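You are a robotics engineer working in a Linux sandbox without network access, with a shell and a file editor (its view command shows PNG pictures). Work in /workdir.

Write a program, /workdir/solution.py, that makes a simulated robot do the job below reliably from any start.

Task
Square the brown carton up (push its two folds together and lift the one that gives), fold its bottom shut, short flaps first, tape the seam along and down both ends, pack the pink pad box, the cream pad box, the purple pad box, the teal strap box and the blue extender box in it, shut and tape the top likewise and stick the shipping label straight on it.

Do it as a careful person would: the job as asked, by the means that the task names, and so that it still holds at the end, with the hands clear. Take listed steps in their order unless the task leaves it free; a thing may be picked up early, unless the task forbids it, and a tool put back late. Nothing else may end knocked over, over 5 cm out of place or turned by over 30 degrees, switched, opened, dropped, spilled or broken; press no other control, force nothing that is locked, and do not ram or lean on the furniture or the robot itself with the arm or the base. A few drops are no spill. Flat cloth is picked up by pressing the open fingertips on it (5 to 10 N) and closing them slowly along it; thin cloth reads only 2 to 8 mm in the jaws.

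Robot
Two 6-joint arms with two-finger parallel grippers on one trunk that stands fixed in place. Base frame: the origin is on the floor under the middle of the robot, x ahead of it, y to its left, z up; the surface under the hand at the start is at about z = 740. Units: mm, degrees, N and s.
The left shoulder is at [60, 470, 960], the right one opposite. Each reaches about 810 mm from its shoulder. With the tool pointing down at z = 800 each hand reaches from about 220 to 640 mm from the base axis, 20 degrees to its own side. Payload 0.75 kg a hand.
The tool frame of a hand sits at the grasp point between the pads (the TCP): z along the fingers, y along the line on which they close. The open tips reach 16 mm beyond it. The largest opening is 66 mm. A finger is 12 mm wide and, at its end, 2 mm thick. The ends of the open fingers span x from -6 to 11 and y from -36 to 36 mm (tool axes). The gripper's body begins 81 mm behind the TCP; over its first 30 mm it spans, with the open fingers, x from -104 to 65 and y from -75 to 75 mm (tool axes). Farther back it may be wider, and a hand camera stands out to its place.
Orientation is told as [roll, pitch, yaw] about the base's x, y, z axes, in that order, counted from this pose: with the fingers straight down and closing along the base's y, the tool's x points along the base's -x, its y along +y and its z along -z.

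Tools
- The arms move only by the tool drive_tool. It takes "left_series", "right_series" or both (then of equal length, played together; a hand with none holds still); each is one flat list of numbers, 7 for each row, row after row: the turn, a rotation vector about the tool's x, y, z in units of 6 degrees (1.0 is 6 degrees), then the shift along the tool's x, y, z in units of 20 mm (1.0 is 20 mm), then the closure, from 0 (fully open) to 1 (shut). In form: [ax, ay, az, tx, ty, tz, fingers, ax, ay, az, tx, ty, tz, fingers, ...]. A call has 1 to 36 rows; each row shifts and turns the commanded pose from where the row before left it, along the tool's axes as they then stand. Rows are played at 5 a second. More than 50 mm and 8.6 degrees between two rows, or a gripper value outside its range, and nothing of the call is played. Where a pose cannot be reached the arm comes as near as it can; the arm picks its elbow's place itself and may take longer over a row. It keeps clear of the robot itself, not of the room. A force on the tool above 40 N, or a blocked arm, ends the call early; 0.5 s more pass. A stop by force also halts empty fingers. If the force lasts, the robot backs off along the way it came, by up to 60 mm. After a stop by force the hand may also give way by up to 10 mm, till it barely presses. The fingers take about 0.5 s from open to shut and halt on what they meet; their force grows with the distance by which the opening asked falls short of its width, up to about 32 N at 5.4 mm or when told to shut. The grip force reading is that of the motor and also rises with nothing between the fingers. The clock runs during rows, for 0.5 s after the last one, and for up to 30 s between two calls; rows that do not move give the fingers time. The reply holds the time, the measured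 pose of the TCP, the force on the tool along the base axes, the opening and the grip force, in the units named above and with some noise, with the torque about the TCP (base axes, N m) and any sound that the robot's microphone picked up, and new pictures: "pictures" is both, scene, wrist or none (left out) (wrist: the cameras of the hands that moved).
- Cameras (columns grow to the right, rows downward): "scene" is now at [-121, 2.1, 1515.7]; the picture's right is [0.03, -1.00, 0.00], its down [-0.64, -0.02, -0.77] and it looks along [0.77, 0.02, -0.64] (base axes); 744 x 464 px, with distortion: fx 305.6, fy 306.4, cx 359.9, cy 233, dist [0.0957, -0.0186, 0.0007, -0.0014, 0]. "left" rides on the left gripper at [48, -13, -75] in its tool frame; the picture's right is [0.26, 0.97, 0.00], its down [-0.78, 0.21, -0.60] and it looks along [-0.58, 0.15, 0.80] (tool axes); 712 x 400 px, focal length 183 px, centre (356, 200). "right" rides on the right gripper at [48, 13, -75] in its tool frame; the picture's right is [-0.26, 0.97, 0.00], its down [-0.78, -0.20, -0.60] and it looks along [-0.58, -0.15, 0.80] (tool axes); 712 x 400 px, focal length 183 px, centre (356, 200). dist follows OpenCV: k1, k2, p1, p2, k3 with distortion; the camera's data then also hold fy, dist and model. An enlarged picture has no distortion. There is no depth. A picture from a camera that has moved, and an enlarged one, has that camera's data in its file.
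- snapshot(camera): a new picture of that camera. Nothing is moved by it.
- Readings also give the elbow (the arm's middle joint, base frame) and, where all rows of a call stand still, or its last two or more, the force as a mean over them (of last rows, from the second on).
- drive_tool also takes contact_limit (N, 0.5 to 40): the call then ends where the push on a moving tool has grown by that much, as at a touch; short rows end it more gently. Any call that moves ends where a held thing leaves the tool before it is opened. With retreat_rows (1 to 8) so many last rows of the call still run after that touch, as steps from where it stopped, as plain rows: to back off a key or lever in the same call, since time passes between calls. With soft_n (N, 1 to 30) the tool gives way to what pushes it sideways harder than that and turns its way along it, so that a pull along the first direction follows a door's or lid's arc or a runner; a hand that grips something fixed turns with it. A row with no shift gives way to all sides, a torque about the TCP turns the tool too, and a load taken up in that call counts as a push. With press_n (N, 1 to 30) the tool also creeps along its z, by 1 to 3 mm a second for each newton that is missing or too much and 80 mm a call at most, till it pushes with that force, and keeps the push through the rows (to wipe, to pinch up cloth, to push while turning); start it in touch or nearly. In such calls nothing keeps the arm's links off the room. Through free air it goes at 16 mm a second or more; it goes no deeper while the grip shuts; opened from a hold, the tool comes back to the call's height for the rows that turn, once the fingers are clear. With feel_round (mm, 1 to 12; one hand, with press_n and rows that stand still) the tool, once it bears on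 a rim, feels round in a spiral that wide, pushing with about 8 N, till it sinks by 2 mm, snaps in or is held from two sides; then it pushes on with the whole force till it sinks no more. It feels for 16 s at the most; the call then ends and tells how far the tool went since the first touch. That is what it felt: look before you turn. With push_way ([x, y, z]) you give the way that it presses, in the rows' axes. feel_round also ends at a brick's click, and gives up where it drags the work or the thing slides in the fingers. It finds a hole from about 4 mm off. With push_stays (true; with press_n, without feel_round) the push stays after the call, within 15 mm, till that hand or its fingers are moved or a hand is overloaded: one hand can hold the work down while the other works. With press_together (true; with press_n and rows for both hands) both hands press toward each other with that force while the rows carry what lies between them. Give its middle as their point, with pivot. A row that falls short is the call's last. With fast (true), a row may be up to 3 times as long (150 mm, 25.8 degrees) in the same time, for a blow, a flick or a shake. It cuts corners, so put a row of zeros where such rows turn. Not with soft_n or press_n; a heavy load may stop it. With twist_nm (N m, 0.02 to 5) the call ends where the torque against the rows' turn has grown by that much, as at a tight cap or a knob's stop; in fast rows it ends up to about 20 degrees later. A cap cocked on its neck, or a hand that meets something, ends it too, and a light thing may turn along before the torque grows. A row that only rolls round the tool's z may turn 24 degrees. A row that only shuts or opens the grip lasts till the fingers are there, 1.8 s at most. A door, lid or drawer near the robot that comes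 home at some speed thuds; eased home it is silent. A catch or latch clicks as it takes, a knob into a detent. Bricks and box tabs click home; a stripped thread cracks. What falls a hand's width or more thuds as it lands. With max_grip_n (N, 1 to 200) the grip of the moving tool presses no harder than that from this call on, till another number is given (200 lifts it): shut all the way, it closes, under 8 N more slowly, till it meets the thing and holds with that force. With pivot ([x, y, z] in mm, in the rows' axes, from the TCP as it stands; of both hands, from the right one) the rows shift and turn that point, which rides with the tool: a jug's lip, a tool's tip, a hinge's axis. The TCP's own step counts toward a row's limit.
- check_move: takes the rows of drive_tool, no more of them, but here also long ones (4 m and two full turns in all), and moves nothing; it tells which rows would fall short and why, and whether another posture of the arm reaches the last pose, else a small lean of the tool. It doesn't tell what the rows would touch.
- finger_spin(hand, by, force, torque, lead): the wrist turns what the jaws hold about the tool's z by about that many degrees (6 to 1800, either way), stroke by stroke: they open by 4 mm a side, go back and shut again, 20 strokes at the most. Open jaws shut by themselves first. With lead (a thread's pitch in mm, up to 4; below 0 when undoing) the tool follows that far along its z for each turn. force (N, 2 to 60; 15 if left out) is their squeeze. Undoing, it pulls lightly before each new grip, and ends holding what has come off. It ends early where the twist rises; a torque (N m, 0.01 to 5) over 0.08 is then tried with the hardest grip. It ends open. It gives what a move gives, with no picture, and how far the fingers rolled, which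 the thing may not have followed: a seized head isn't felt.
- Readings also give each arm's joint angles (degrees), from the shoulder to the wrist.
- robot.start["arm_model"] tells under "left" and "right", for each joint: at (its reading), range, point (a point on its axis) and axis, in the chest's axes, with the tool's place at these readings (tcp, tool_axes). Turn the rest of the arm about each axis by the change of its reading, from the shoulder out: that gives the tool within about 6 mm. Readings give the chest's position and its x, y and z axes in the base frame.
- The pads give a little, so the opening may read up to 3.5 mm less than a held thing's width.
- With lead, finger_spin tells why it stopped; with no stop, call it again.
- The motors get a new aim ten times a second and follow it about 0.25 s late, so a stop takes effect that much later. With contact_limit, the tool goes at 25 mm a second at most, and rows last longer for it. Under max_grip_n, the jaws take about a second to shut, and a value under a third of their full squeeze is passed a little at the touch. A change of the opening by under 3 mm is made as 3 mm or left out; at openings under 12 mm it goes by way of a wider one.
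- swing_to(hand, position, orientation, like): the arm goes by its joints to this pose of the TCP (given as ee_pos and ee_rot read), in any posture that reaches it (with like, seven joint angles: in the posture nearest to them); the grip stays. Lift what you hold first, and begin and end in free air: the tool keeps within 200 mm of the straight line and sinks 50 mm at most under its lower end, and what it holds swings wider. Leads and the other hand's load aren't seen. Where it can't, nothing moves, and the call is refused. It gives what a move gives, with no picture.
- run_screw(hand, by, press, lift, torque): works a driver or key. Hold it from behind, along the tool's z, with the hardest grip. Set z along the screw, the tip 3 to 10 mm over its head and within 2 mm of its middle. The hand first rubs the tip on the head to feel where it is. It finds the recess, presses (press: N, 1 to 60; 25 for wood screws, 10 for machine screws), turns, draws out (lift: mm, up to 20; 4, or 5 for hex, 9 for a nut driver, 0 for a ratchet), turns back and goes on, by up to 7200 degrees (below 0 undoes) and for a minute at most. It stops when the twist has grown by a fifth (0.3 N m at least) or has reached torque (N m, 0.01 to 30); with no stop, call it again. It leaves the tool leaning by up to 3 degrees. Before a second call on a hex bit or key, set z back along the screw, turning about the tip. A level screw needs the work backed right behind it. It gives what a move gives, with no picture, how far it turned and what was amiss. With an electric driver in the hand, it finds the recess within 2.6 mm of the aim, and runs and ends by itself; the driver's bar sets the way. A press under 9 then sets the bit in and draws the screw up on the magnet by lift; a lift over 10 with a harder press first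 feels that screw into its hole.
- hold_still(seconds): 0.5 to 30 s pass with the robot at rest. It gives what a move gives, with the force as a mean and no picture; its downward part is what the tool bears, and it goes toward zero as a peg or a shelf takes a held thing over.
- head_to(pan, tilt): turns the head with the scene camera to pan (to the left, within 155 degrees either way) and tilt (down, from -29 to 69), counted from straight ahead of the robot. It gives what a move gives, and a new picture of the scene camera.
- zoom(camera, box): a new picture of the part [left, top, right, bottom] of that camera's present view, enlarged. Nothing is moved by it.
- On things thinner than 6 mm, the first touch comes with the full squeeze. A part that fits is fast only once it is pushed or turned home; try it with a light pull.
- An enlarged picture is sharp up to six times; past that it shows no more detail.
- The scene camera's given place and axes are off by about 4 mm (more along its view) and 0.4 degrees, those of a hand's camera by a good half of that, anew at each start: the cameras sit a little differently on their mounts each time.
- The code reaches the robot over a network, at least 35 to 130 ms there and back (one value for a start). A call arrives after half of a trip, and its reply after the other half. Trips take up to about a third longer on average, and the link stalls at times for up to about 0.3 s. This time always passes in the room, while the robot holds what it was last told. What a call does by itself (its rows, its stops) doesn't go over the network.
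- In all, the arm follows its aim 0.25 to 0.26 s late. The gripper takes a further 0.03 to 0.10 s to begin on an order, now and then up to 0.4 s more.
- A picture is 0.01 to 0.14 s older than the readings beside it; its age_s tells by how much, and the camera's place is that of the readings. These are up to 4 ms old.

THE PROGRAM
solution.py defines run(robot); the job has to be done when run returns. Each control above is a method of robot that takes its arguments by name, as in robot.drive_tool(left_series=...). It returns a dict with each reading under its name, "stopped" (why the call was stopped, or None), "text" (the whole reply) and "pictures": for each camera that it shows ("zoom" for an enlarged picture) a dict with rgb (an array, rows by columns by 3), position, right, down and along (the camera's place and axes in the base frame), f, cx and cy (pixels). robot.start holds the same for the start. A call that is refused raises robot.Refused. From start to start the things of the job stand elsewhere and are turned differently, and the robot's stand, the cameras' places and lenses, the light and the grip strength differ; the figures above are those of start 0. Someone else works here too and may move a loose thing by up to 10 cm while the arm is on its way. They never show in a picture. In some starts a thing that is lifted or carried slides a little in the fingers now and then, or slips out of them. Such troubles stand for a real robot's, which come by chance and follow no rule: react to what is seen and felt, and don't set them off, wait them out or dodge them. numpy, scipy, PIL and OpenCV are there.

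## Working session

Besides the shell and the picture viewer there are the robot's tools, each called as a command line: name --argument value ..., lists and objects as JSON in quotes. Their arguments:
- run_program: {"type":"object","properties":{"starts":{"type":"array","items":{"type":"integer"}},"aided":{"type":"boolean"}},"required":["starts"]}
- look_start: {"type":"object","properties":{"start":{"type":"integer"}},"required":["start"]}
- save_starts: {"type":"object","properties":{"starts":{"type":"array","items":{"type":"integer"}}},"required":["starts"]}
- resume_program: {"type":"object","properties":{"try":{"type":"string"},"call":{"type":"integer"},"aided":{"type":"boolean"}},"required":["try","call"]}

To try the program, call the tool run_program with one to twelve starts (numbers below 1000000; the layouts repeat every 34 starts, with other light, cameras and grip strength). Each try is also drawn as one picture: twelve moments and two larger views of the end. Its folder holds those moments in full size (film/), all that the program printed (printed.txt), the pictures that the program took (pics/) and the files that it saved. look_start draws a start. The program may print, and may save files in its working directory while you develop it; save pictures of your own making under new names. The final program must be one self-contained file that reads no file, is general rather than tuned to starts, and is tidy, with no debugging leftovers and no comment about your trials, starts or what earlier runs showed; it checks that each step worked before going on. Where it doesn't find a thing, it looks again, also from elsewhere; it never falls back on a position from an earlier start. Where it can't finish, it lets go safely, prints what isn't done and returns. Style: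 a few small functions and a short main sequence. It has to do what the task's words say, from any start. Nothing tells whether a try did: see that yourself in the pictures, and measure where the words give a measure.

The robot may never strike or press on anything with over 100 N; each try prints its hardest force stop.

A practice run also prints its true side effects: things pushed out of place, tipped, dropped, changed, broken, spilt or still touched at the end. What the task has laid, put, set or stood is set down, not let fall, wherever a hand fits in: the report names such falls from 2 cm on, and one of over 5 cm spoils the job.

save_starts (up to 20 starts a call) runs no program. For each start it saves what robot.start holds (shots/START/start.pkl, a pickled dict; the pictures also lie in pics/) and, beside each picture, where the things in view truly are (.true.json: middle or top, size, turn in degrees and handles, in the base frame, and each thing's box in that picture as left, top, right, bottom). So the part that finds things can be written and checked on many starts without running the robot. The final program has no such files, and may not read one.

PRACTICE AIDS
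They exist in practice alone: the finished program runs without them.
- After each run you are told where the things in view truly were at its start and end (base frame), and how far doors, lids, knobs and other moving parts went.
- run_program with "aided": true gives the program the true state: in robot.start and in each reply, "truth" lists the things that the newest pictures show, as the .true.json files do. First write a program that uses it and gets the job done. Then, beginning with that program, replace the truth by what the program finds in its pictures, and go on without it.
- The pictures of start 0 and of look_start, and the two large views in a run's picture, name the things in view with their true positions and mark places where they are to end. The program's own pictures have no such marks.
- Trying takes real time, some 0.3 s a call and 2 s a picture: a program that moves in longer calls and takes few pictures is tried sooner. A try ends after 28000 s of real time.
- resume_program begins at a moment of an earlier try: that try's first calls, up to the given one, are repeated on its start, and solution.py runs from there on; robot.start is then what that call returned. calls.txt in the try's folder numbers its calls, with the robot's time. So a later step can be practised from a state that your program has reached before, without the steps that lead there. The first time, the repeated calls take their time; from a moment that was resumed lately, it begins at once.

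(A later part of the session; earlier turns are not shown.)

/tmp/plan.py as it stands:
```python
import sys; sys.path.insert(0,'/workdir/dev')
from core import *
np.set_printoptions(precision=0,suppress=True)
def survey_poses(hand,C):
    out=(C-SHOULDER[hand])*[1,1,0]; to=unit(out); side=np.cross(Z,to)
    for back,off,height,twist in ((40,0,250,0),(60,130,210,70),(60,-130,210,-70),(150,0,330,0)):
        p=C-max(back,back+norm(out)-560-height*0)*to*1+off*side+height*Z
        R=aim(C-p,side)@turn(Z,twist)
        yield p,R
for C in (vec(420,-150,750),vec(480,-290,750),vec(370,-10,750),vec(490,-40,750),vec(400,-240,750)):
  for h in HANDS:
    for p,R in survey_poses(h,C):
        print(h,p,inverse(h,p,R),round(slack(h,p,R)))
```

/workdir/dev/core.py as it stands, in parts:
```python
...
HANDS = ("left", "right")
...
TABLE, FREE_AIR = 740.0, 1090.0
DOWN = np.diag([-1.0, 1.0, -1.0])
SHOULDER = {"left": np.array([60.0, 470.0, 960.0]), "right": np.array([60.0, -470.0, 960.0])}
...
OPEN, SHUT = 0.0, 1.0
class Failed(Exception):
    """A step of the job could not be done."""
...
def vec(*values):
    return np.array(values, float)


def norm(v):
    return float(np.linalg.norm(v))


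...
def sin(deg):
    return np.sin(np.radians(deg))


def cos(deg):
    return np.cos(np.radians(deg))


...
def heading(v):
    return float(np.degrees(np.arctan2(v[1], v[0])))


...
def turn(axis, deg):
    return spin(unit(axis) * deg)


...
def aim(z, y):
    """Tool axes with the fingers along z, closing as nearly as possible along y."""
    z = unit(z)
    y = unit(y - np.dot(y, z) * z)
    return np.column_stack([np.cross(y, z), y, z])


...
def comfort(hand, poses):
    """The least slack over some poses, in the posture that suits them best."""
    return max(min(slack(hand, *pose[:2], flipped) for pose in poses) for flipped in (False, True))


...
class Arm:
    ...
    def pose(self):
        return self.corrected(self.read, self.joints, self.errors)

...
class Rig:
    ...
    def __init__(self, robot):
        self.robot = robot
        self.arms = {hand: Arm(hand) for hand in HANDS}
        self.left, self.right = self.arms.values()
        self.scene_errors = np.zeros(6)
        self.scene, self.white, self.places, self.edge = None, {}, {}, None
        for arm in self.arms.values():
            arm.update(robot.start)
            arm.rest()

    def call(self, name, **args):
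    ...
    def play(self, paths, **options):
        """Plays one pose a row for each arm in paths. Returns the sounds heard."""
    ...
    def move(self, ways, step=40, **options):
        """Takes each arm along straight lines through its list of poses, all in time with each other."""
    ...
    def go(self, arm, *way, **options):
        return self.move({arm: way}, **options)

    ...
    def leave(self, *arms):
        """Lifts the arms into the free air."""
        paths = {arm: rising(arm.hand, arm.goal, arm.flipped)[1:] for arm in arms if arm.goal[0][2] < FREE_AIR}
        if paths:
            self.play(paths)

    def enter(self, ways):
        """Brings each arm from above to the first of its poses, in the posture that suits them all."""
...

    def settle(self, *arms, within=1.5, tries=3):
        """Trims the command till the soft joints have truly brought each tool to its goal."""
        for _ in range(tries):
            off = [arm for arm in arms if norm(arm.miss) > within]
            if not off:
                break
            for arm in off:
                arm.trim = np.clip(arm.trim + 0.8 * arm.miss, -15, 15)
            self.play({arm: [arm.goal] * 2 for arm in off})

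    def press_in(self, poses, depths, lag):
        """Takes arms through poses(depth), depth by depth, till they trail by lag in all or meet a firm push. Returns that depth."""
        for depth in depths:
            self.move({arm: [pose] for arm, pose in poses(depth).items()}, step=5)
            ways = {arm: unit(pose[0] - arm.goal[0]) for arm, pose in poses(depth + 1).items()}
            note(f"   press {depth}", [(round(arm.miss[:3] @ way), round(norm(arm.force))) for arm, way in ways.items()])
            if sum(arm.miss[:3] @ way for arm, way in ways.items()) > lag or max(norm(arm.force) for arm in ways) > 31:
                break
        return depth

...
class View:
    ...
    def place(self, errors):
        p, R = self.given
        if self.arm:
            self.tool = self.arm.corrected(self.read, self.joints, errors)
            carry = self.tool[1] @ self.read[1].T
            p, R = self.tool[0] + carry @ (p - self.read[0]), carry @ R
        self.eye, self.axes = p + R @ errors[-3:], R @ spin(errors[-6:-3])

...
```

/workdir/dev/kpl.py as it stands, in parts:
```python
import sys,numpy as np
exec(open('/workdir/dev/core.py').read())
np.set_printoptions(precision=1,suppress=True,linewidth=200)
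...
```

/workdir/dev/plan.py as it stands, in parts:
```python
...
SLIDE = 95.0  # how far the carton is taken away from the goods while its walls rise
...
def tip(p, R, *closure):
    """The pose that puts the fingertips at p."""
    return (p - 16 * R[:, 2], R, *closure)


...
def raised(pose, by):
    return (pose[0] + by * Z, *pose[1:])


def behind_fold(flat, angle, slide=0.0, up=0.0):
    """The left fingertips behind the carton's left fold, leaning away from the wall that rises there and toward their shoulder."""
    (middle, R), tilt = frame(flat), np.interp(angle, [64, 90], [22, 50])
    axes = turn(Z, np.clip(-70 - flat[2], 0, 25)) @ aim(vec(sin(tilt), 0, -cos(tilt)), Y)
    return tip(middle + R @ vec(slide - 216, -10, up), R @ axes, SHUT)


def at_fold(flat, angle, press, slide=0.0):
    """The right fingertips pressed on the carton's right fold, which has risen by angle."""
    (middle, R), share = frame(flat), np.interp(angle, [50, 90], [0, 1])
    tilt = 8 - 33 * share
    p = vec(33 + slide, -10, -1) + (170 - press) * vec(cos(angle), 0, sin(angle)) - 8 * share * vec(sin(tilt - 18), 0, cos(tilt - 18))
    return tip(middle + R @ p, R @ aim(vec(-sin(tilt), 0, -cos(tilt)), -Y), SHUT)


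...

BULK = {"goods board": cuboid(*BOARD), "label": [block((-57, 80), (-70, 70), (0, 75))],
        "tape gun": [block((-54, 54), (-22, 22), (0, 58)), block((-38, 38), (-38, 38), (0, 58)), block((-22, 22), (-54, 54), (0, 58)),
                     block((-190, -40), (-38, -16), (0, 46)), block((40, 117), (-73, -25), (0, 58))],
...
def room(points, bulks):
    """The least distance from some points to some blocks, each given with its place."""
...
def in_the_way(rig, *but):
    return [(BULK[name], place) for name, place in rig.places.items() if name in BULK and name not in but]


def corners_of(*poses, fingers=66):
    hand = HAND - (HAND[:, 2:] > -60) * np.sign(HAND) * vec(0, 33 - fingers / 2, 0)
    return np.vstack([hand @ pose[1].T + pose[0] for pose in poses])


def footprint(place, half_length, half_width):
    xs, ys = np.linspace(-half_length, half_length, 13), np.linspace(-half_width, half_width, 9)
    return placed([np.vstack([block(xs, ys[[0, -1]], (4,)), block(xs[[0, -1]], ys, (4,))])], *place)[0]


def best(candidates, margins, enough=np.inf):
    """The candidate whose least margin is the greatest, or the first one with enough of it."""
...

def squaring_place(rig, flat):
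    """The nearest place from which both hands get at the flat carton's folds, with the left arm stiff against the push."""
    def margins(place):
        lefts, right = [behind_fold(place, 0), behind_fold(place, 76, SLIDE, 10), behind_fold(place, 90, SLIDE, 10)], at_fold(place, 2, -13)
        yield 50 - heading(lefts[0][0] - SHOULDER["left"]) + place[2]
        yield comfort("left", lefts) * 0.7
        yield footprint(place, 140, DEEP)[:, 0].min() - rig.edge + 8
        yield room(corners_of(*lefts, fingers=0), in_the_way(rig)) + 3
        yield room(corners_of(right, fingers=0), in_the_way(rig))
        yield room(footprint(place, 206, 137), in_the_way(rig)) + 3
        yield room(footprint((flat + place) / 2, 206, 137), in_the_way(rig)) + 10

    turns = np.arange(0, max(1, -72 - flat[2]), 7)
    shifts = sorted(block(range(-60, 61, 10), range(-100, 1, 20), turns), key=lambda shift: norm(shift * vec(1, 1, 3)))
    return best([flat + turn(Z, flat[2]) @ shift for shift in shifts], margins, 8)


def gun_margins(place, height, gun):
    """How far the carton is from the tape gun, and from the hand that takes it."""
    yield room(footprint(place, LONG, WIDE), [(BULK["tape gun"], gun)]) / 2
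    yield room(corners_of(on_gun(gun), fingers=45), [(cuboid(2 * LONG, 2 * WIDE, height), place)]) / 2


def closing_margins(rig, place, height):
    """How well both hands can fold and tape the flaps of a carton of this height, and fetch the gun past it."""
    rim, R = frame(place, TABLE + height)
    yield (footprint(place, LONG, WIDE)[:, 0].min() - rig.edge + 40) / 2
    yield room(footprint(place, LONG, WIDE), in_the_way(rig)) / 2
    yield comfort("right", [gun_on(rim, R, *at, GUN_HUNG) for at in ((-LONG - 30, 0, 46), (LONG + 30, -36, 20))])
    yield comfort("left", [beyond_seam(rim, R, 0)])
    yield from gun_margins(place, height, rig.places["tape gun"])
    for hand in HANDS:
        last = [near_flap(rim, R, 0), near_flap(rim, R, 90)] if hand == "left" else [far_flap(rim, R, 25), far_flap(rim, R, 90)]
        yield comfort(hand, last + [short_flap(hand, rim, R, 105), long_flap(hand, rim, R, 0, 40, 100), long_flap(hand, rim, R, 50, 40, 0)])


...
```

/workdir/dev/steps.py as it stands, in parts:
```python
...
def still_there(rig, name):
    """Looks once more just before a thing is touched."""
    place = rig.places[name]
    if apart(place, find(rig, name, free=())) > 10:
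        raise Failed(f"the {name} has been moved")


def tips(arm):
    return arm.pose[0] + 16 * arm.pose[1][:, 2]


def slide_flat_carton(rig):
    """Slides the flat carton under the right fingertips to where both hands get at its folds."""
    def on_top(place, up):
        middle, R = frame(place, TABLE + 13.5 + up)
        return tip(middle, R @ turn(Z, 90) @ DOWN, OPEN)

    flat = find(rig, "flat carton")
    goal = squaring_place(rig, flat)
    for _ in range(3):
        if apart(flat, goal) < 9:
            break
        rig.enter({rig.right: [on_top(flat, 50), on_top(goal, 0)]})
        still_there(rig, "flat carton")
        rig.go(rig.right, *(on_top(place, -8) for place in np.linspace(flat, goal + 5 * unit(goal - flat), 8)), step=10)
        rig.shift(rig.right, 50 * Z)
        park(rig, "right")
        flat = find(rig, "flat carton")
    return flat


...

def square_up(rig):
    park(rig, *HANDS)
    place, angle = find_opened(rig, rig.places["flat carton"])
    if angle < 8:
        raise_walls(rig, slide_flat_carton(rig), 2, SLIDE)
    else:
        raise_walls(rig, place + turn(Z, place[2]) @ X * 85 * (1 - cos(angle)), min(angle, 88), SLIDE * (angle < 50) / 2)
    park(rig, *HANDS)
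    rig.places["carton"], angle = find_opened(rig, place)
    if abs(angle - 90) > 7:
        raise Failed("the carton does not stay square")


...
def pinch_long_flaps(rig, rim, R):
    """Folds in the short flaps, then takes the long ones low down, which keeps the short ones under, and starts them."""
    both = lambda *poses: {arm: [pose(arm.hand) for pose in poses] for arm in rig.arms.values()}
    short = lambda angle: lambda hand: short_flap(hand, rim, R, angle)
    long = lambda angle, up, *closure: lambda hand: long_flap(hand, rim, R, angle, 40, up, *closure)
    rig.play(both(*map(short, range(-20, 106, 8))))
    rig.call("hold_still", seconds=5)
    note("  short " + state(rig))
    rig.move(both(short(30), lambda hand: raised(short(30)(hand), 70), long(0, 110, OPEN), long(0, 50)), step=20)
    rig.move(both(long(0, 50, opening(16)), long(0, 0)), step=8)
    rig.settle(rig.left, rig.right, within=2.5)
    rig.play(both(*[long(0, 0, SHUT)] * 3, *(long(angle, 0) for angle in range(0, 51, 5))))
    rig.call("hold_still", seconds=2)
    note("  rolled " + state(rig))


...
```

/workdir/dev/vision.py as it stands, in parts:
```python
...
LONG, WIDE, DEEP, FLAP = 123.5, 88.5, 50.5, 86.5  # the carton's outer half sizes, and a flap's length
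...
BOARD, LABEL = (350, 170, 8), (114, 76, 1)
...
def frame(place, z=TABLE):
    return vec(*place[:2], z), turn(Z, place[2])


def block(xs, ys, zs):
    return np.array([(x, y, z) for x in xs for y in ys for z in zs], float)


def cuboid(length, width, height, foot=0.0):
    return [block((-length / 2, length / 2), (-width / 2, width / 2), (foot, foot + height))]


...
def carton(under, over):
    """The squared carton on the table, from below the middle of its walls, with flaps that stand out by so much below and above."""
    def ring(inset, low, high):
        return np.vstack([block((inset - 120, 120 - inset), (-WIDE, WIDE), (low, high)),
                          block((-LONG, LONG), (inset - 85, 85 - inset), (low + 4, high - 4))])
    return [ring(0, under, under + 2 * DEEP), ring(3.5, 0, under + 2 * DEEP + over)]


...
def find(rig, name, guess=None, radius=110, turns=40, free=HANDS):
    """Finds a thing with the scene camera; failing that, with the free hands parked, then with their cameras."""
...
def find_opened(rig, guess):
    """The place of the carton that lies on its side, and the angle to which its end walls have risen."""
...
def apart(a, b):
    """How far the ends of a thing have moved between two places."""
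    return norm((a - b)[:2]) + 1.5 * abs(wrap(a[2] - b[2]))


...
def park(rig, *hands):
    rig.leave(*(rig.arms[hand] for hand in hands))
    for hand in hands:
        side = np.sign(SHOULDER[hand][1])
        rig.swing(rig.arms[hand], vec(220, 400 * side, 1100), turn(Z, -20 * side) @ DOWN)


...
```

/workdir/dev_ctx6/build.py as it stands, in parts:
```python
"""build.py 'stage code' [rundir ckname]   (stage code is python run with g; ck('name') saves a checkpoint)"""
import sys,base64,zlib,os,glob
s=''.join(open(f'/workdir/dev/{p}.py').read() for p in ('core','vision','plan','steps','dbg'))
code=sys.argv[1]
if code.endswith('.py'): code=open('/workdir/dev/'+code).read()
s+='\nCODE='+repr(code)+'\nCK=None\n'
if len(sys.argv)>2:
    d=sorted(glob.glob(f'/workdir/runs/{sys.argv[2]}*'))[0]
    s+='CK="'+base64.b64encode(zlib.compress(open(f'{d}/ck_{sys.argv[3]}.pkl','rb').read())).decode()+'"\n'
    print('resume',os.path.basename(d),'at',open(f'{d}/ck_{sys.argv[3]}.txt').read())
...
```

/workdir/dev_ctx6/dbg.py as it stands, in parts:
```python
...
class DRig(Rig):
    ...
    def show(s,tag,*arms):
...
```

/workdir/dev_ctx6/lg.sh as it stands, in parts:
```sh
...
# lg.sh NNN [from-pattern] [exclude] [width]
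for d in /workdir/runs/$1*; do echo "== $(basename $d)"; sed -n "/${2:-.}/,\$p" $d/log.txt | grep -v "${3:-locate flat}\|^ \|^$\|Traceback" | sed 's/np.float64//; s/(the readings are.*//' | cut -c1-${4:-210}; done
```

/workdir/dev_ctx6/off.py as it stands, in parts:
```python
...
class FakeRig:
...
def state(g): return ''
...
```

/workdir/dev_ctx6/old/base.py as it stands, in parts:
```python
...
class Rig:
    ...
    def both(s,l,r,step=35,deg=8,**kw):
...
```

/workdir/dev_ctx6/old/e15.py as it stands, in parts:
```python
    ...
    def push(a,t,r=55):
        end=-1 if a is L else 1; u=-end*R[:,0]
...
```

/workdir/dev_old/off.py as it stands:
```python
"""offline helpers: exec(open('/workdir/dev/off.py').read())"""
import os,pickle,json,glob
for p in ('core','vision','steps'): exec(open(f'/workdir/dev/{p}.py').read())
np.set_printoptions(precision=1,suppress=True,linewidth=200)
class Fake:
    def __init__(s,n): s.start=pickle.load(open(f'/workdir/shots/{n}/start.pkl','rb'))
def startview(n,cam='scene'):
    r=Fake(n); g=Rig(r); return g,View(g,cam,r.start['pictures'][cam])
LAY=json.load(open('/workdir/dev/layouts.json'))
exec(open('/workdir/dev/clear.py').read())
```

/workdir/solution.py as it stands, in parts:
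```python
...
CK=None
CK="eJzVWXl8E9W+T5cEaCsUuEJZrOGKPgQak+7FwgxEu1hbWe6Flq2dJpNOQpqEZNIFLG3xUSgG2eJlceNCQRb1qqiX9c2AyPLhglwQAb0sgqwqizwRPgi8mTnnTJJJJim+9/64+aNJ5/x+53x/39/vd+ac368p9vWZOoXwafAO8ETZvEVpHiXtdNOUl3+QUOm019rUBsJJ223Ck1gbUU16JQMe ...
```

resume_program --try "062_start5" --call 51 --aided true

```text
start 5: the program ran to its end; ended at 471 s after 376 calls; force stops 0; side effects: none; picture: runs/063_start5/film.png
truly, at the start (base frame, mm): brown carton middle [427.0, -69.0, 742.0], turned -77.0 degrees; pink pad box middle [396.0, 121.0, 767.0], turned -177.0 degrees; brown carton inside top [383.0, -79.0, 828.0], turned -77.0 degrees; cream pad box middle [541.0, 123.0, 767.0], turned 178.0 degrees; purple pad box middle [350.0, 206.0, 767.0], turned -179.0 degrees; teal strap box middle [473.0, 208.0, 764.0], turned -176.0 degrees; blue extender box middle [584.0, 210.0, 764.0], turned 177.0 degrees; shipping label middle [717.0, -289.0, 815.0], turned -70.0 degrees; goods board middle [465.0, 165.0, 744.0], turned 91.0 degrees; brown carton back bottom flap middle [372.0, -256.0, 752.0], turned to 0.0 degrees (shut 90.0, open 0.0); brown carton back wall middle [464.0, -235.0, 752.0], turned to 178.0 degrees (shut 90.0, open 0.0); brown carton front bottom flap middle [335.0, -90.0, 742.0], turned to 0.0 degrees (shut 90.0, open 0.0); brown carton left bottom flap middle [331.0, -55.0, 749.0], turned to 0.0 degrees (shut 90.0, open 0.0); brown carton left wall middle [419.0, -35.0, 749.0], turned to 2.0 degrees (shut 90.0, open 0.0); brown carton back top flap middle [555.0, -215.0, 752.0], turned to 0.0 degrees (shut 90.0, open 0.0); brown carton front top flap middle [518.0, -49.0, 742.0], turned to 0.0 degrees (shut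 90.0, open 0.0)
truly, at the end (base frame, mm): brown carton middle [375.0, -18.0, 742.0], turned -87.0 degrees; pink pad box middle [405.0, 172.0, 767.0], turned 173.0 degrees; brown carton inside top [330.0, -21.0, 828.0], turned -87.0 degrees; cream pad box middle [538.0, 149.0, 767.0], turned 173.0 degrees; purple pad box middle [354.0, 245.0, 767.0], turned 176.0 degrees; teal strap box middle [477.0, 238.0, 764.0], turned 180.0 degrees; blue extender box middle [589.0, 231.0, 764.0], turned 172.0 degrees; shipping label middle [717.0, -289.0, 815.0], turned -70.0 degrees; brown carton left wall middle [373.0, 17.0, 749.0], turned to 2.0 degrees (shut 90.0, open 0.0); brown carton right wall middle [387.0, -223.0, 745.0], turned to 2.0 degrees (shut 90.0, open 0.0); brown carton left bottom flap middle [283.0, 12.0, 749.0], turned to 0.1 degrees (shut 90.0, open 0.0); brown carton right bottom flap middle [297.0, -228.0, 745.0], turned to -0.0 degrees (shut 90.0, open 0.0); goods board middle [466.0, 197.0, 744.0], turned 86.0 degrees; brown carton left top flap middle [462.0, 22.0, 748.0], turned to 0.2 degrees (shut 90.0, open 0.0); brown carton back wall middle [385.0, -188.0, 752.0], turned to 178.0 degrees (shut 90.0, open 0.0); brown carton right top flap middle [477.0, -218.0, 745.0], turned to -0.1 degrees (shut 90.0, open 0.0)
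truly, parts that move: brown carton back bottom flap turns from 90 (shut) to 0 (open) degrees: 0 at the start, 0 to 0.4 on the way, 0.4 at the end; brown carton back wall turns from 90 (shut) to 0 (open) degrees: 178 at the start, 168.7 to 178 on the way, 178 at the end; brown carton front bottom flap turns from 90 (shut) to 0 (open) degrees: 0 at the start, 0 to 0.2 on the way, 0.2 at the end; brown carton left bottom flap turns from 90 (shut) to 0 (open) degrees: 0 at the start, 0 to 0.1 on the way, 0.1 at the end; brown carton left wall turns from 90 (shut) to 0 (open) degrees: 2 at the start, 2 to 11.3 on the way, 2 at the end; brown carton back top flap turns from 90 (shut) to 0 (open) degrees: 0 at the start, 0 to 0.4 on the way, 0.4 at the end; brown carton front top flap turns from 90 (shut) to 0 (open) degrees: 0 at the start, 0 to 0 on the way, 0 at the end; brown carton left top flap turns from 90 (shut) to 0 (open) degrees: 0 at the start, 0 to 0.2 on the way, 0.2 at the end
```

```bash
cd /workdir && grep "T tilt\|EXC\|!\|CK" runs/063*/log.txt | cut -c1-200
```

```text
[65] CK hover t=70.4 C [376.0, -82.0, 742.0] -80.0 tilt 0 back.wall=178 left.wall=2
[77] T tilt 8 z -2 lag 6 lp -4: press 5 lag 8 tipz -1.1 FR 10 FL -17 Lmiss -3 (2.0, 0) (2.0, 1) (2.0, 4) --
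[92] T tilt 8 z -2 lag 10 lp -4: press 8 lag 10 tipz -1.5 FR 12 FL -12 Lmiss -3 (2.0, 0) (2.0, 1) (3.4, 3) --
[108] T tilt 8 z -2 lag 14 lp -4: press 11 lag 15 tipz -1.3 FR 16 FL -9 Lmiss -4 (2.0, 0) (4.8, 0) (10.5, 0) OPEN
[123] T tilt 8 z 3 lag 6 lp -4: press 5 lag 8 tipz 2.8 FR 9 FL -6 Lmiss -4 (2.0, 0) (2.0, 1) (2.0, 4) --
[140] T tilt 8 z 3 lag 10 lp -4: press 11 lag 12 tipz 4.8 FR 11 FL -7 Lmiss -3 (2.0, 0) (2.0, 0) (2.0, 0) --
[159] T tilt 8 z 3 lag 14 lp -4: press 11 lag 14 tipz 2.2 FR 14 FL -9 Lmiss -4 (2.0, 0) (2.0, 1) (2.0, 4) --
[178] T tilt 8 z 3 lag 19 lp -4: press 17 lag 20 tipz 3.1 FR 20 FL -9 Lmiss -5 (2.0, 0) (4.1, 0) (9.1, 0) OPEN
[192] T tilt 22 z -2 lag 6 lp -4: press 5 lag 8 tipz -1.1 FR 10 FL -8 Lmiss -6 (2.0, 0) (2.0, 1) (2.0, 4) --
[206] T tilt 22 z -2 lag 10 lp -4: press 8 lag 10 tipz -1.0 FR 12 FL -8 Lmiss -5 (2.0, 0) (2.0, 1) (2.0, 3) --
[223] T tilt 22 z -2 lag 14 lp -4: press 14 lag 16 tipz -1.1 FR 21 FL -10 Lmiss -6 (2.0, 0) (2.0, 1) (2.0, 3) --
[242] T tilt 22 z -2 lag 19 lp -4: press 20 lag 21 tipz -1.0 FR 24 FL -7 Lmiss -4 (2.0, 0) (2.0, 1) (2.0, 3) --
[255] T tilt 22 z 2 lag 6 lp -4: press 5 lag 7 tipz 1.4 FR 7 FL -5 Lmiss -3 (2.0, 0) (2.0, 1) (2.0, 3) --
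[272] T tilt 22 z 2 lag 10 lp -4: press 11 lag 12 tipz -0.5 FR 13 FL -9 Lmiss -3 (2.0, 0) (2.0, 1) (2.0, 4) --
[290] T tilt 22 z 2 lag 14 lp -4: press 14 lag 15 tipz -0.9 FR 19 FL -7 Lmiss -4 (2.0, 0) (2.0, 1) (2.0, 3) --
[309] T tilt 22 z 2 lag 19 lp -4: press 17 lag 20 tipz 2.7 FR 23 FL -9 Lmiss -5 (2.0, 0) (4.0, 0) (10.0, 0) OPEN
[326] T tilt 22 z 4 lag 6 lp -4: press 5 lag 8 tipz 5.2 FR 9 FL -4 Lmiss -5 (2.0, 0) (2.0, 0) (2.0, 0) --
[342] T tilt 22 z 4 lag 10 lp -4: press 11 lag 12 tipz 4.5 FR 13 FL -6 Lmiss -4 (2.0, 0) (5.2, 0) (11.3, 0) OPEN
[357] T tilt 22 z 6 lag 6 lp -4: press 5 lag 8 tipz 4.3 FR 10 FL -5 Lmiss -5 (2.0, 0) (3.0, 1) (10.4, 0) OPEN
[368] T tilt 15 z -2 lag 6 lp -4: press -4 lag 9 tipz -1.1 FR 15 FL -6 Lmiss -5 (2.0, 0) (2.0, 0) (2.0, 0) --
[381] T tilt 15 z -2 lag 10 lp -4: press 8 lag 11 tipz -1.1 FR 18 FL -4 Lmiss -5 (2.0, 0) (2.0, 1) (2.0, 3) --
[395] T tilt 15 z -2 lag 14 lp -4: press 11 lag 14 tipz -0.9 FR 22 FL -5 Lmiss -5 (2.0, 0) (2.0, 0) (8.6, 0) OPEN
[409] T tilt 15 z 4 lag 6 lp -4: press 2 lag 6 tipz 2.3 FR 9 FL -7 Lmiss -5 (2.0, 0) (2.0, 1) (2.0, 3) --
[425] T tilt 15 z 4 lag 10 lp -4: press 8 lag 12 tipz 3.1 FR 17 FL -5 Lmiss -6 (2.0, 0) (4.1, 0) (10.0, 0) OPEN
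```

```bash
cd /workdir; python3 - <<'E'
s=open('dev/plan.py').read()
s=s.replace("    tilt = 8 - 33 * share\n","    tilt = 12 - 37 * share\n")
s=s.replace('''def behind_fold(''','''def on_flat(flat, up):
    """The right hand's open fingertips on the middle of the flat carton."""
    middle, R = frame(flat, TABLE + 13.5 + up)
    return tip(middle, R @ turn(Z, 90) @ DOWN, OPEN)


def at_far_edge(flat, drawn):
    """The right hand's shut fingertips at the left end of the flat carton's far edge, which they have drawn in so far."""
    middle, R = frame(flat, TABLE + 5)
    return tip(middle + R @ vec(drawn / 4 - 160, 143 - drawn, 0), R @ aim(vec(0, sin(14), -cos(14)), -X), SHUT)


def behind_fold(''')
s=s.replace('''BULK = {"goods board"''','''STAND = 182.0  # the x at which the robot's own base plate ends
BULK = {"stand": [block((0, STAND + 10), (-700, 700), (40, 103))], "goods board"''')
s=s.replace('''"goods board": cuboid(*BOARD), "label"''','''"goods board": cuboid(*BOARD),
        "label"''')
s=s.replace('''    return [(BULK[name], place) for name, place in rig.places.items() if name in BULK and name not in but]''','''    return [(BULK[name], place) for name, place in {**rig.places, "stand": vec(0, 0, 0)}.items() if name in BULK and name not in but]''')
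a=s.index('def squaring_place'); b=s.index('def gun_margins')
s=s[:a]+'''def squaring_place(rig, flat):
    """The nearest place from which both hands get at the flat carton's folds, with the left arm stiff against the push."""
    def margins(place):
        lefts, right = [behind_fold(place, 0), behind_fold(place, 76, SLIDE, 10), behind_fold(place, 90, SLIDE, 10)], at_fold(place, 2, -13)
        yield 55 - heading(lefts[0][0] - SHOULDER["left"]) + place[2]
        yield comfort("left", lefts) * 0.7
        yield footprint(place, 140, DEEP)[:, 0].min() - rig.edge + 8
        yield footprint(place, 206, 137)[:, 0].min() - STAND
        yield room(corners_of(*lefts, fingers=0), in_the_way(rig)) + 3
        yield room(corners_of(right, fingers=0), in_the_way(rig))
        yield room(footprint(place, 206, 137), in_the_way(rig)) + 3

    shifts = sorted(block(range(-60, 61, 10), range(-100, 41, 20), (0,)), key=norm)
    return best([flat + turn(Z, flat[2]) @ shift for shift in shifts], margins, 8)


'''+s[b:]
s=s.replace('''    yield room(footprint(place, LONG, WIDE), in_the_way(rig)) / 2
    yield comfort("right", [gun_on''','''    yield room(footprint(place, LONG, WIDE) + 40 * Z, in_the_way(rig)) / 2
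    yield room(footprint(place, LONG, WIDE), in_the_way(rig)) / 2
    yield comfort("right", [gun_on''')
open('dev/plan.py','w').write(s)
E
python3 - <<'E'
exec(open('/workdir/dev/off.py').read())
import time
for n in range(34):
    g=FakeRig(n); f=g.places['flat carton']; out=[]; note=lambda s: out.append(s.split()[1]); x=''
    if f[2]<-94:
        d=-85-f[2]; c=f[:2]+115*vec(cos(f[2]),sin(f[2])); ps=[at_far_edge(f,k) for k in (-20,np.radians(d)*275)]
        x=f"[rot {d:.0f} comf {comfort('right',ps):.0f} room {room(corners_of(*ps,fingers=0),in_the_way(g)):.0f}"
        f=vec(*(c-115*vec(cos(-85),sin(-85))),-85); x+=f" fp {room(footprint(f,206,137),in_the_way(g)):.0f} edge {footprint(f,140,DEEP)[:,0].min()-g.edge:.0f}]"
    p=squaring_place(g,f); print(n,x,(p-f).round()[:2],out[0],round(heading(behind_fold(p,0)[0]-SHOULDER['left'])-p[2]),end=' | ' if n%4!=3 else '\n')
E
```

```text
0 [rot 26 comf -9 room 92 fp 36 edge 46] [ 44. -46.] 7 30 | 1  [20.  1.] 8 46 | 2 [rot 15 comf 1 room 90 fp 10 edge 71] [-3. 40.] 6 25 | 3  [-24.  37.] 9 37
4  [-43.  12.] 8 26 | 5  [-57. -22.] 7 20 | 6  [0. 0.] 9 42 | 7  [-5. 30.] 5 26
8 [rot 24 comf -9 room 76 fp 50 edge 74] [18. 22.] 8 45 | 9 [rot 9 comf -9 room 58 fp 39 edge 79] [0. 0.] 8 43 | 10  [ 0. 60.] 8 42 | 11  [-40.  -3.] 10 44
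12  [0. 0.] 8 30 | 13  [0. 0.] 8 46 | 14  [34. 29.] 8 34 | 15 [rot 10 comf -9 room 103 fp 29 edge 132] [15. 62.] 5 31
16  [-23.  17.] 5 37 | 17  [33. 38.] 8 32 | 18 [rot 18 comf -9 room 86 fp 36 edge 46] [ 42. -26.] 8 30 | 19  [-20. -20.] 8 47
20  [-39.  -9.] 9 27 | 21  [-58. -19.] 2 19 | 22  [-22.   5.] 9 28 | 23 [rot 25 comf -9 room 79 fp 21 edge 45] [ 22. -18.] 8 35
24  [19. 11.] 8 44 | 25  [-5. 30.] 5 34 | 26  [15. 62.] 7 35 | 27 [rot 16 comf -9 room 57 fp 21 edge 81] [39. 13.] 7 35
28  [-20.  -0.] 7 48 | 29  [-20.  -1.] 8 38 | 30 [rot 9 comf -9 room 121 fp 38 edge 96] [19. 12.] 8 32 | 31  [-21.   8.] 7 36
32 [rot 29 comf -9 room 108 fp 36 edge 38] [16. 42.] 6 26 | 33  [-20. -20.] 6 39 | 
```

```bash
cd /workdir && python3 - <<'E'
exec(open('/workdir/dev/off.py').read())
def at_far_edge(flat, drawn,x,t,az):
    middle, R = frame(flat, TABLE + 5)
    return tip(middle + R @ vec(drawn / 4 - x, 143 - drawn, 0), R @turn(Z,az)@ aim(vec(0, sin(t), -cos(t)), -X), SHUT)
for x,t,az in ((150,25,0),(150,33,0),(150,33,40),(130,30,40),(130,25,40),(110,25,40)):
    print(x,t,az,[round(comfort('right',[at_far_edge(FakeRig(n).places['flat carton'],k,x,t,az) for k in (-15,120)])) for n in (0,2,8,9,15,18,23,27,30,32)])
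E
```

```text
150 25 0 [-10, 12, -10, -10, 9, -10, -10, -10, -10, 7]
150 33 0 [-11, 14, -11, -11, 12, -12, -11, -12, -2, 9]
150 33 40 [6, 5, -11, -11, -3, 10, -12, 6, 8, 13]
130 30 40 [9, 5, -11, -11, 1, 12, -9, 8, 10, 13]
130 25 40 [6, 10, -10, -10, 9, 9, -10, 4, 9, 17]
110 25 40 [11, 8, -10, -10, 8, 13, -6, 8, 13, 14]
```

```bash
cd /workdir && python3 - <<'E'
s=open('dev/plan.py').read()
a=s.index('def on_flat'); b=s.index('def behind_fold')
s=s[:a]+'''def on_flat(hand, flat, up):
    """Shut fingertips on this hand's part of the flat carton, leaning toward their shoulder as far as their reach needs."""
    middle, R = frame(flat, TABLE + up)
    p = middle + R @ (vec(-150, -85, 11) if hand == "left" else vec(90, 0, 13.5))
    out = (p - SHOULDER[hand]) * vec(1, 1, 0)
    lean = np.interp(norm(out), [480, 680], [0, 33])
    return tip(p + 8 * sin(lean) * Z, turn(Z, heading(out)) @ aim(vec(sin(lean), 0, -cos(lean)), Y), SHUT)


'''+s[b:]
s=s.replace('''        yield room(footprint(place, 206, 137), in_the_way(rig)) + 3

    shifts = sorted(block(range(-60, 61, 10), range(-100, 41, 20), (0,)), key=norm)''','''        yield room(footprint(place, 206, 137), in_the_way(rig)) + 3
        yield room(footprint((flat + place) / 2, 206, 137), in_the_way(rig)) + 10

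    turns = np.arange(0, max(1, -78 - flat[2]), 7)
    shifts = sorted(block(range(-60, 61, 10), range(-100, 21, 20), turns), key=lambda shift: norm(shift * vec(1, 1, 2)))''')
s=s.replace("yield 55 - heading(lefts","yield 52 - heading(lefts")
open('dev/plan.py','w').write(s)
E
python3 - <<'E'
exec(open('/workdir/dev/off.py').read())
import time
for n in range(34):
    g=FakeRig(n); f=g.places['flat carton']; out=[]; note=lambda s: out.append(s.split()[1]); x=''
    p=squaring_place(g,f)
    c=[round(comfort(h,[on_flat(h,q,u) for q in (f,p) for u in (0,50)])) for h in HANDS]; r=[round(room(corners_of(*[on_flat(h,q,0) for q in (f,p)],fingers=0),in_the_way(g))) for h in HANDS]
    print(n,(p-f).round(),out[0],c,r,end=' | ' if n%3!=2 else '\n')
E
```

```text
0 [19. -7. 21.] 9 [26, 36] [43, 90] | 1 [19. 31.  7.] 8 [32, 27] [44, 93] | 2 [-18.  13.   0.] 7 [20, 29] [22, 82]
3 [-42.  15.   0.] 8 [21, 29] [55, 70] | 4 [-43.  12.   0.] 8 [23, 30] [22, 83] | 5 [-57. -22.   0.] 7 [24, 32] [-4, 97]
6 [0. 0. 0.] 9 [25, 37] [54, 89] | 7 [-5. 30.  0.] 5 [18, 38] [31, 75] | 8 [-16.  16.  28.] 8 [27, 27] [60, 92]
9 [ 0.  0. 14.] 9 [29, 27] [67, 106] | 10 [ 0. 60.  0.] 8 [14, 34] [30, 90] | 11 [-60.  -4.   0.] 8 [27, 26] [60, 74]
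12 [0. 0. 0.] 8 [24, 36] [33, 106] | 13 [ 1. 20.  7.] 9 [23, 34] [64, 77] | 14 [22. -5.  0.] 7 [28, 28] [24, 84]
15 [-15.  61.   7.] 5 [9, 36] [35, 90] | 16 [-23.  17.   0.] 5 [34, 29] [3, 74] | 17 [13. 34.  0.] 8 [26, 29] [27, 71]
18 [ 15. -24.  21.] 8 [25, 35] [5, 93] | 19 [  0. -20.   7.] 10 [24, 27] [69, 89] | 20 [-41.   1.   0.] 8 [22, 27] [56, 87]
21 [-58. -19.   0.] 2 [13, 32] [-5, 67] | 22 [-22.   5.   0.] 9 [25, 28] [54, 88] | 23 [ 0.  0. 21.] 9 [24, 33] [41, 93]
24 [19. 11.  0.] 8 [30, 30] [38, 75] | 25 [-5. 30.  0.] 5 [28, 30] [32, 66] | 26 [15. 62.  0.] 7 [17, 35] [40, 77]
27 [ 2. 10.  7.] 7 [18, 37] [26, 101] | 28 [-0. 40.  7.] 8 [32, 27] [44, 84] | 29 [-20.  -1.   0.] 8 [21, 31] [73, 70]
30 [-19.  12.   0.] 8 [24, 35] [28, 99] | 31 [-21.   8.   0.] 7 [28, 30] [35, 68] | 32 [43. 47. 21.] 7 [18, 30] [30, 99]
33 [-20.   0.   7.] 6 [19, 34] [45, 88] | 
```

```bash
cd /workdir && sed -i 's/vec(-150, -85, 11) if hand == "left" else vec(90, 0, 13.5)/vec(-115, -85, 11) if hand == "left" else vec(110, 0, 13.5)/' dev/plan.py && python3 - <<'E'
exec(open('/workdir/dev/off.py').read())
for n in (5,16,18,21,15,10,7):
    g=FakeRig(n); f=g.places['flat carton']; out=[]; note=lambda s: out.append(s.split()[1]); x=''
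    p=squaring_place(g,f)
    c=[round(comfort(h,[on_flat(h,q,u) for q in (f,p) for u in (0,50)])) for h in HANDS]; r=[round(room(corners_of(*[on_flat(h,q,0) for q in (f,p)],fingers=0),in_the_way(g))) for h in HANDS]
    print(n,c,r,end=' | ')
s=open('dev/core.py').read()
a=s.index('    def settle'); b=s.index('    def press_in')
s=s[:a]+'''    def settle(self, *arms, within=1.5, tries=3, ways=1):
        """Trims the command till the soft joints have truly brought each tool to its goal, in these ways of the six."""
        for _ in range(tries):
            off = [arm for arm in arms if norm(arm.miss * ways) > within]
            if not off:
                break
            for arm in off:
                arm.trim = np.clip(arm.trim + 0.8 * arm.miss * ways, -20, 20)
            self.play({arm: [arm.goal] * 2 for arm in off})

'''+s[b:]
s=s.replace("self.scene, self.white, self.places, self.edge = None, {}, {}, None","self.scene, self.white, self.places, self.edge, self.attempt = None, {}, {}, None, 0")
open('dev/core.py','w').write(s)
s=open('dev/steps.py').read()
a=s.index('def slide_flat_carton'); b=s.index('def square_up')
s=s[:a]+'''def both(rig, *poses):
    """The ways of both arms through poses that are given as functions of the hand."""
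    return {arm: [pose(hand) for pose in poses] for hand, arm in rig.arms.items()}


def slide_flat_carton(rig):
    """Slides the flat carton under the fingertips to where both hands get at its folds."""
    on = lambda place, up: lambda hand: on_flat(hand, place, up)
    flat = find(rig, "flat carton")
    goal = squaring_place(rig, flat)
    for _ in range(3):
        if apart(flat, goal) < 9:
            break
        rig.enter(both(rig, on(flat, 40), on(goal, 0)))
        still_there(rig, "flat carton")
        rig.move(both(rig, *(on(place, -5) for place in np.linspace(flat, goal, 6))), step=10)
        rig.show("  slid " + state(rig))
        rig.settle(rig.left, rig.right, within=3, ways=vec(1, 1, 0, 0, 0, 0))
        rig.show("  slid " + state(rig))
        rig.left.trim = rig.right.trim = np.zeros(6)
        rig.move(both(rig, on(goal, -5), on(goal, 50)), step=15)
        park(rig, *HANDS)
        flat = find(rig, "flat carton")
    return flat


def part_folds(rig, flat):
    """Stands the fingertips on the table at both folds, pushes these together and lifts the right one. Returns where the carton then lies."""
    left, right, along = rig.left, rig.right, frame(flat)[1][:, 0]
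    lifted = lambda angle, press: raised(at_fold(flat, angle, press), (-2.5, 0.5)[rig.attempt % 2])
    still_there(rig, "flat carton")
    rig.move({left: [behind_fold(flat, 2, 0, -5)], right: [lifted(2, -16)]}, step=5)
    press = rig.press_in(lambda depth: {right: lifted(2, depth)}, range(0, 49, 3), 18)
    shift = (tips(right) - frame(flat)[0]) @ along - 203
    rig.show(f"squeezed {press} {shift:.1f} " + state(rig))
    flat = flat + shift * along
    way = [lifted(angle, np.interp(angle, [8, 25, 40], [press + shift, 4, 0])) for angle in (*range(3, 10), *np.arange(10, 51, 2.5))]
    rig.play({right: way})
    if find_opened(rig, flat)[1] < 25:
        rig.play({right: [at_fold(flat, angle, 0) for angle in range(48, 3, -4)]})
        raise Failed("the carton has not opened")
    return flat


def raise_walls(rig, flat, angle, slide):
    """Lifts the right fold from this angle on, and leans the walls over till their creases keep them upright."""
    left, right, along = rig.left, rig.right, frame(flat)[1][:, 0]
    rig.enter({left: [behind_fold(flat, angle, 0, 50), behind_fold(flat, angle), behind_fold(flat, 90, slide)],
               right: [raised(at_fold(flat, angle, -16), 50), *(at_fold(flat, a, 0, slide * (a > 50)) for a in (angle, 90, 135))]})
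    rig.move({left: [behind_fold(flat, angle, 0, 22)], right: [raised(at_fold(flat, angle, -16), 16)]}, step=20)
    rig.settle(left, right)
    if angle < 8:
        pushed = part_folds(rig, flat)
        flat, slide = pushed, slide + (flat - pushed) @ along
    else:
        rig.move({left: [behind_fold(flat, angle, 0, 2)], right: [at_fold(flat, angle, -16)]}, step=5)
        rig.go(right, *(at_fold(flat, a, np.interp(a, [25, 40], [8, 0])) for a in np.linspace(angle, max(angle, 50), 12)), step=6)
    angles = np.linspace(max(angle, 50), 90, 24)
    shares = np.interp(angles, [50, 76], [0, 1])
    rig.play({left: [behind_fold(flat, a, slide * s, min(12, 120 * s)) for a, s in zip(angles, shares)],
              right: [at_fold(flat, a, 0, slide * s) for a, s in zip([*angles, 92, 94], [*shares, 1, 1])]})
    rig.show(f"  upright {state(rig)}")
    press = rig.press_in(lambda depth: {right: at_fold(flat, 95, depth, slide)}, range(2, 15, 2), 8)
    rig.shift(left, 120 * Z - 60 * along)
    rig.leave(left)
    for a in range(98, 138, 9):
        rig.play({right: [at_fold(flat, b, press, slide) for b in range(a, min(138, a + 9), 3)]})
        rig.show(f"  over {state(rig)}", right)
    rig.call("hold_still", seconds=8)
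    rig.play({right: [at_fold(flat, a, np.interp(a, [80, 92, 98], [-9, 0, press]), slide) for a in range(137, 79, -3)]})
    rig.shift(right, 50 * Z + 50 * along)


'''+s[b:]
s=s.replace('''    both = lambda *poses: {arm: [pose(arm.hand) for pose in poses] for arm in rig.arms.values()}
''','').replace("rig.play(both(*","rig.play(both(rig, *").replace("rig.move(both(short","rig.move(both(rig, short").replace("rig.move(both(long","rig.move(both(rig, long")
open('dev/steps.py','w').write(s)
E
cat > dev/l2.sh <<'E'
#!/bin/bash
# l2.sh NNN [from] [exclude] [width]: compact log
for d in /workdir/runs/$1*; do echo "== $(basename $d)"; sed -n "/${2:-CK cal}/,\$p" $d/log.txt | grep -v "${3:-xxxx}\|^ \|^$\|Traceback\|run_path\|\] EXC" | sed 's/np.float64//; s/(the readings are.*//; s/ er\[[^]]*\]//g; s/\.0\b//g; s/  */ /g; s/\[ /[/g' | awk '/ press [0-9]/{sub(/.*press/,""); printf "%s", $0; f=1; next} {if(f)print ""; f=0; print}' | cut -c1-${4:-230}; done
E
chmod +x dev/l2.sh; python3 dev/build.py x3.py
```

```text
5 [21, 33] [-4, 88] | 16 [35, 29] [5, 61] | 18 [22, 33] [7, 89] | 21 [6, 32] [-5, 56] | 15 [-2, 35] [46, 74] | 10 [9, 35] [50, 82] | 7 [13, 38] [31, 74] | 
```

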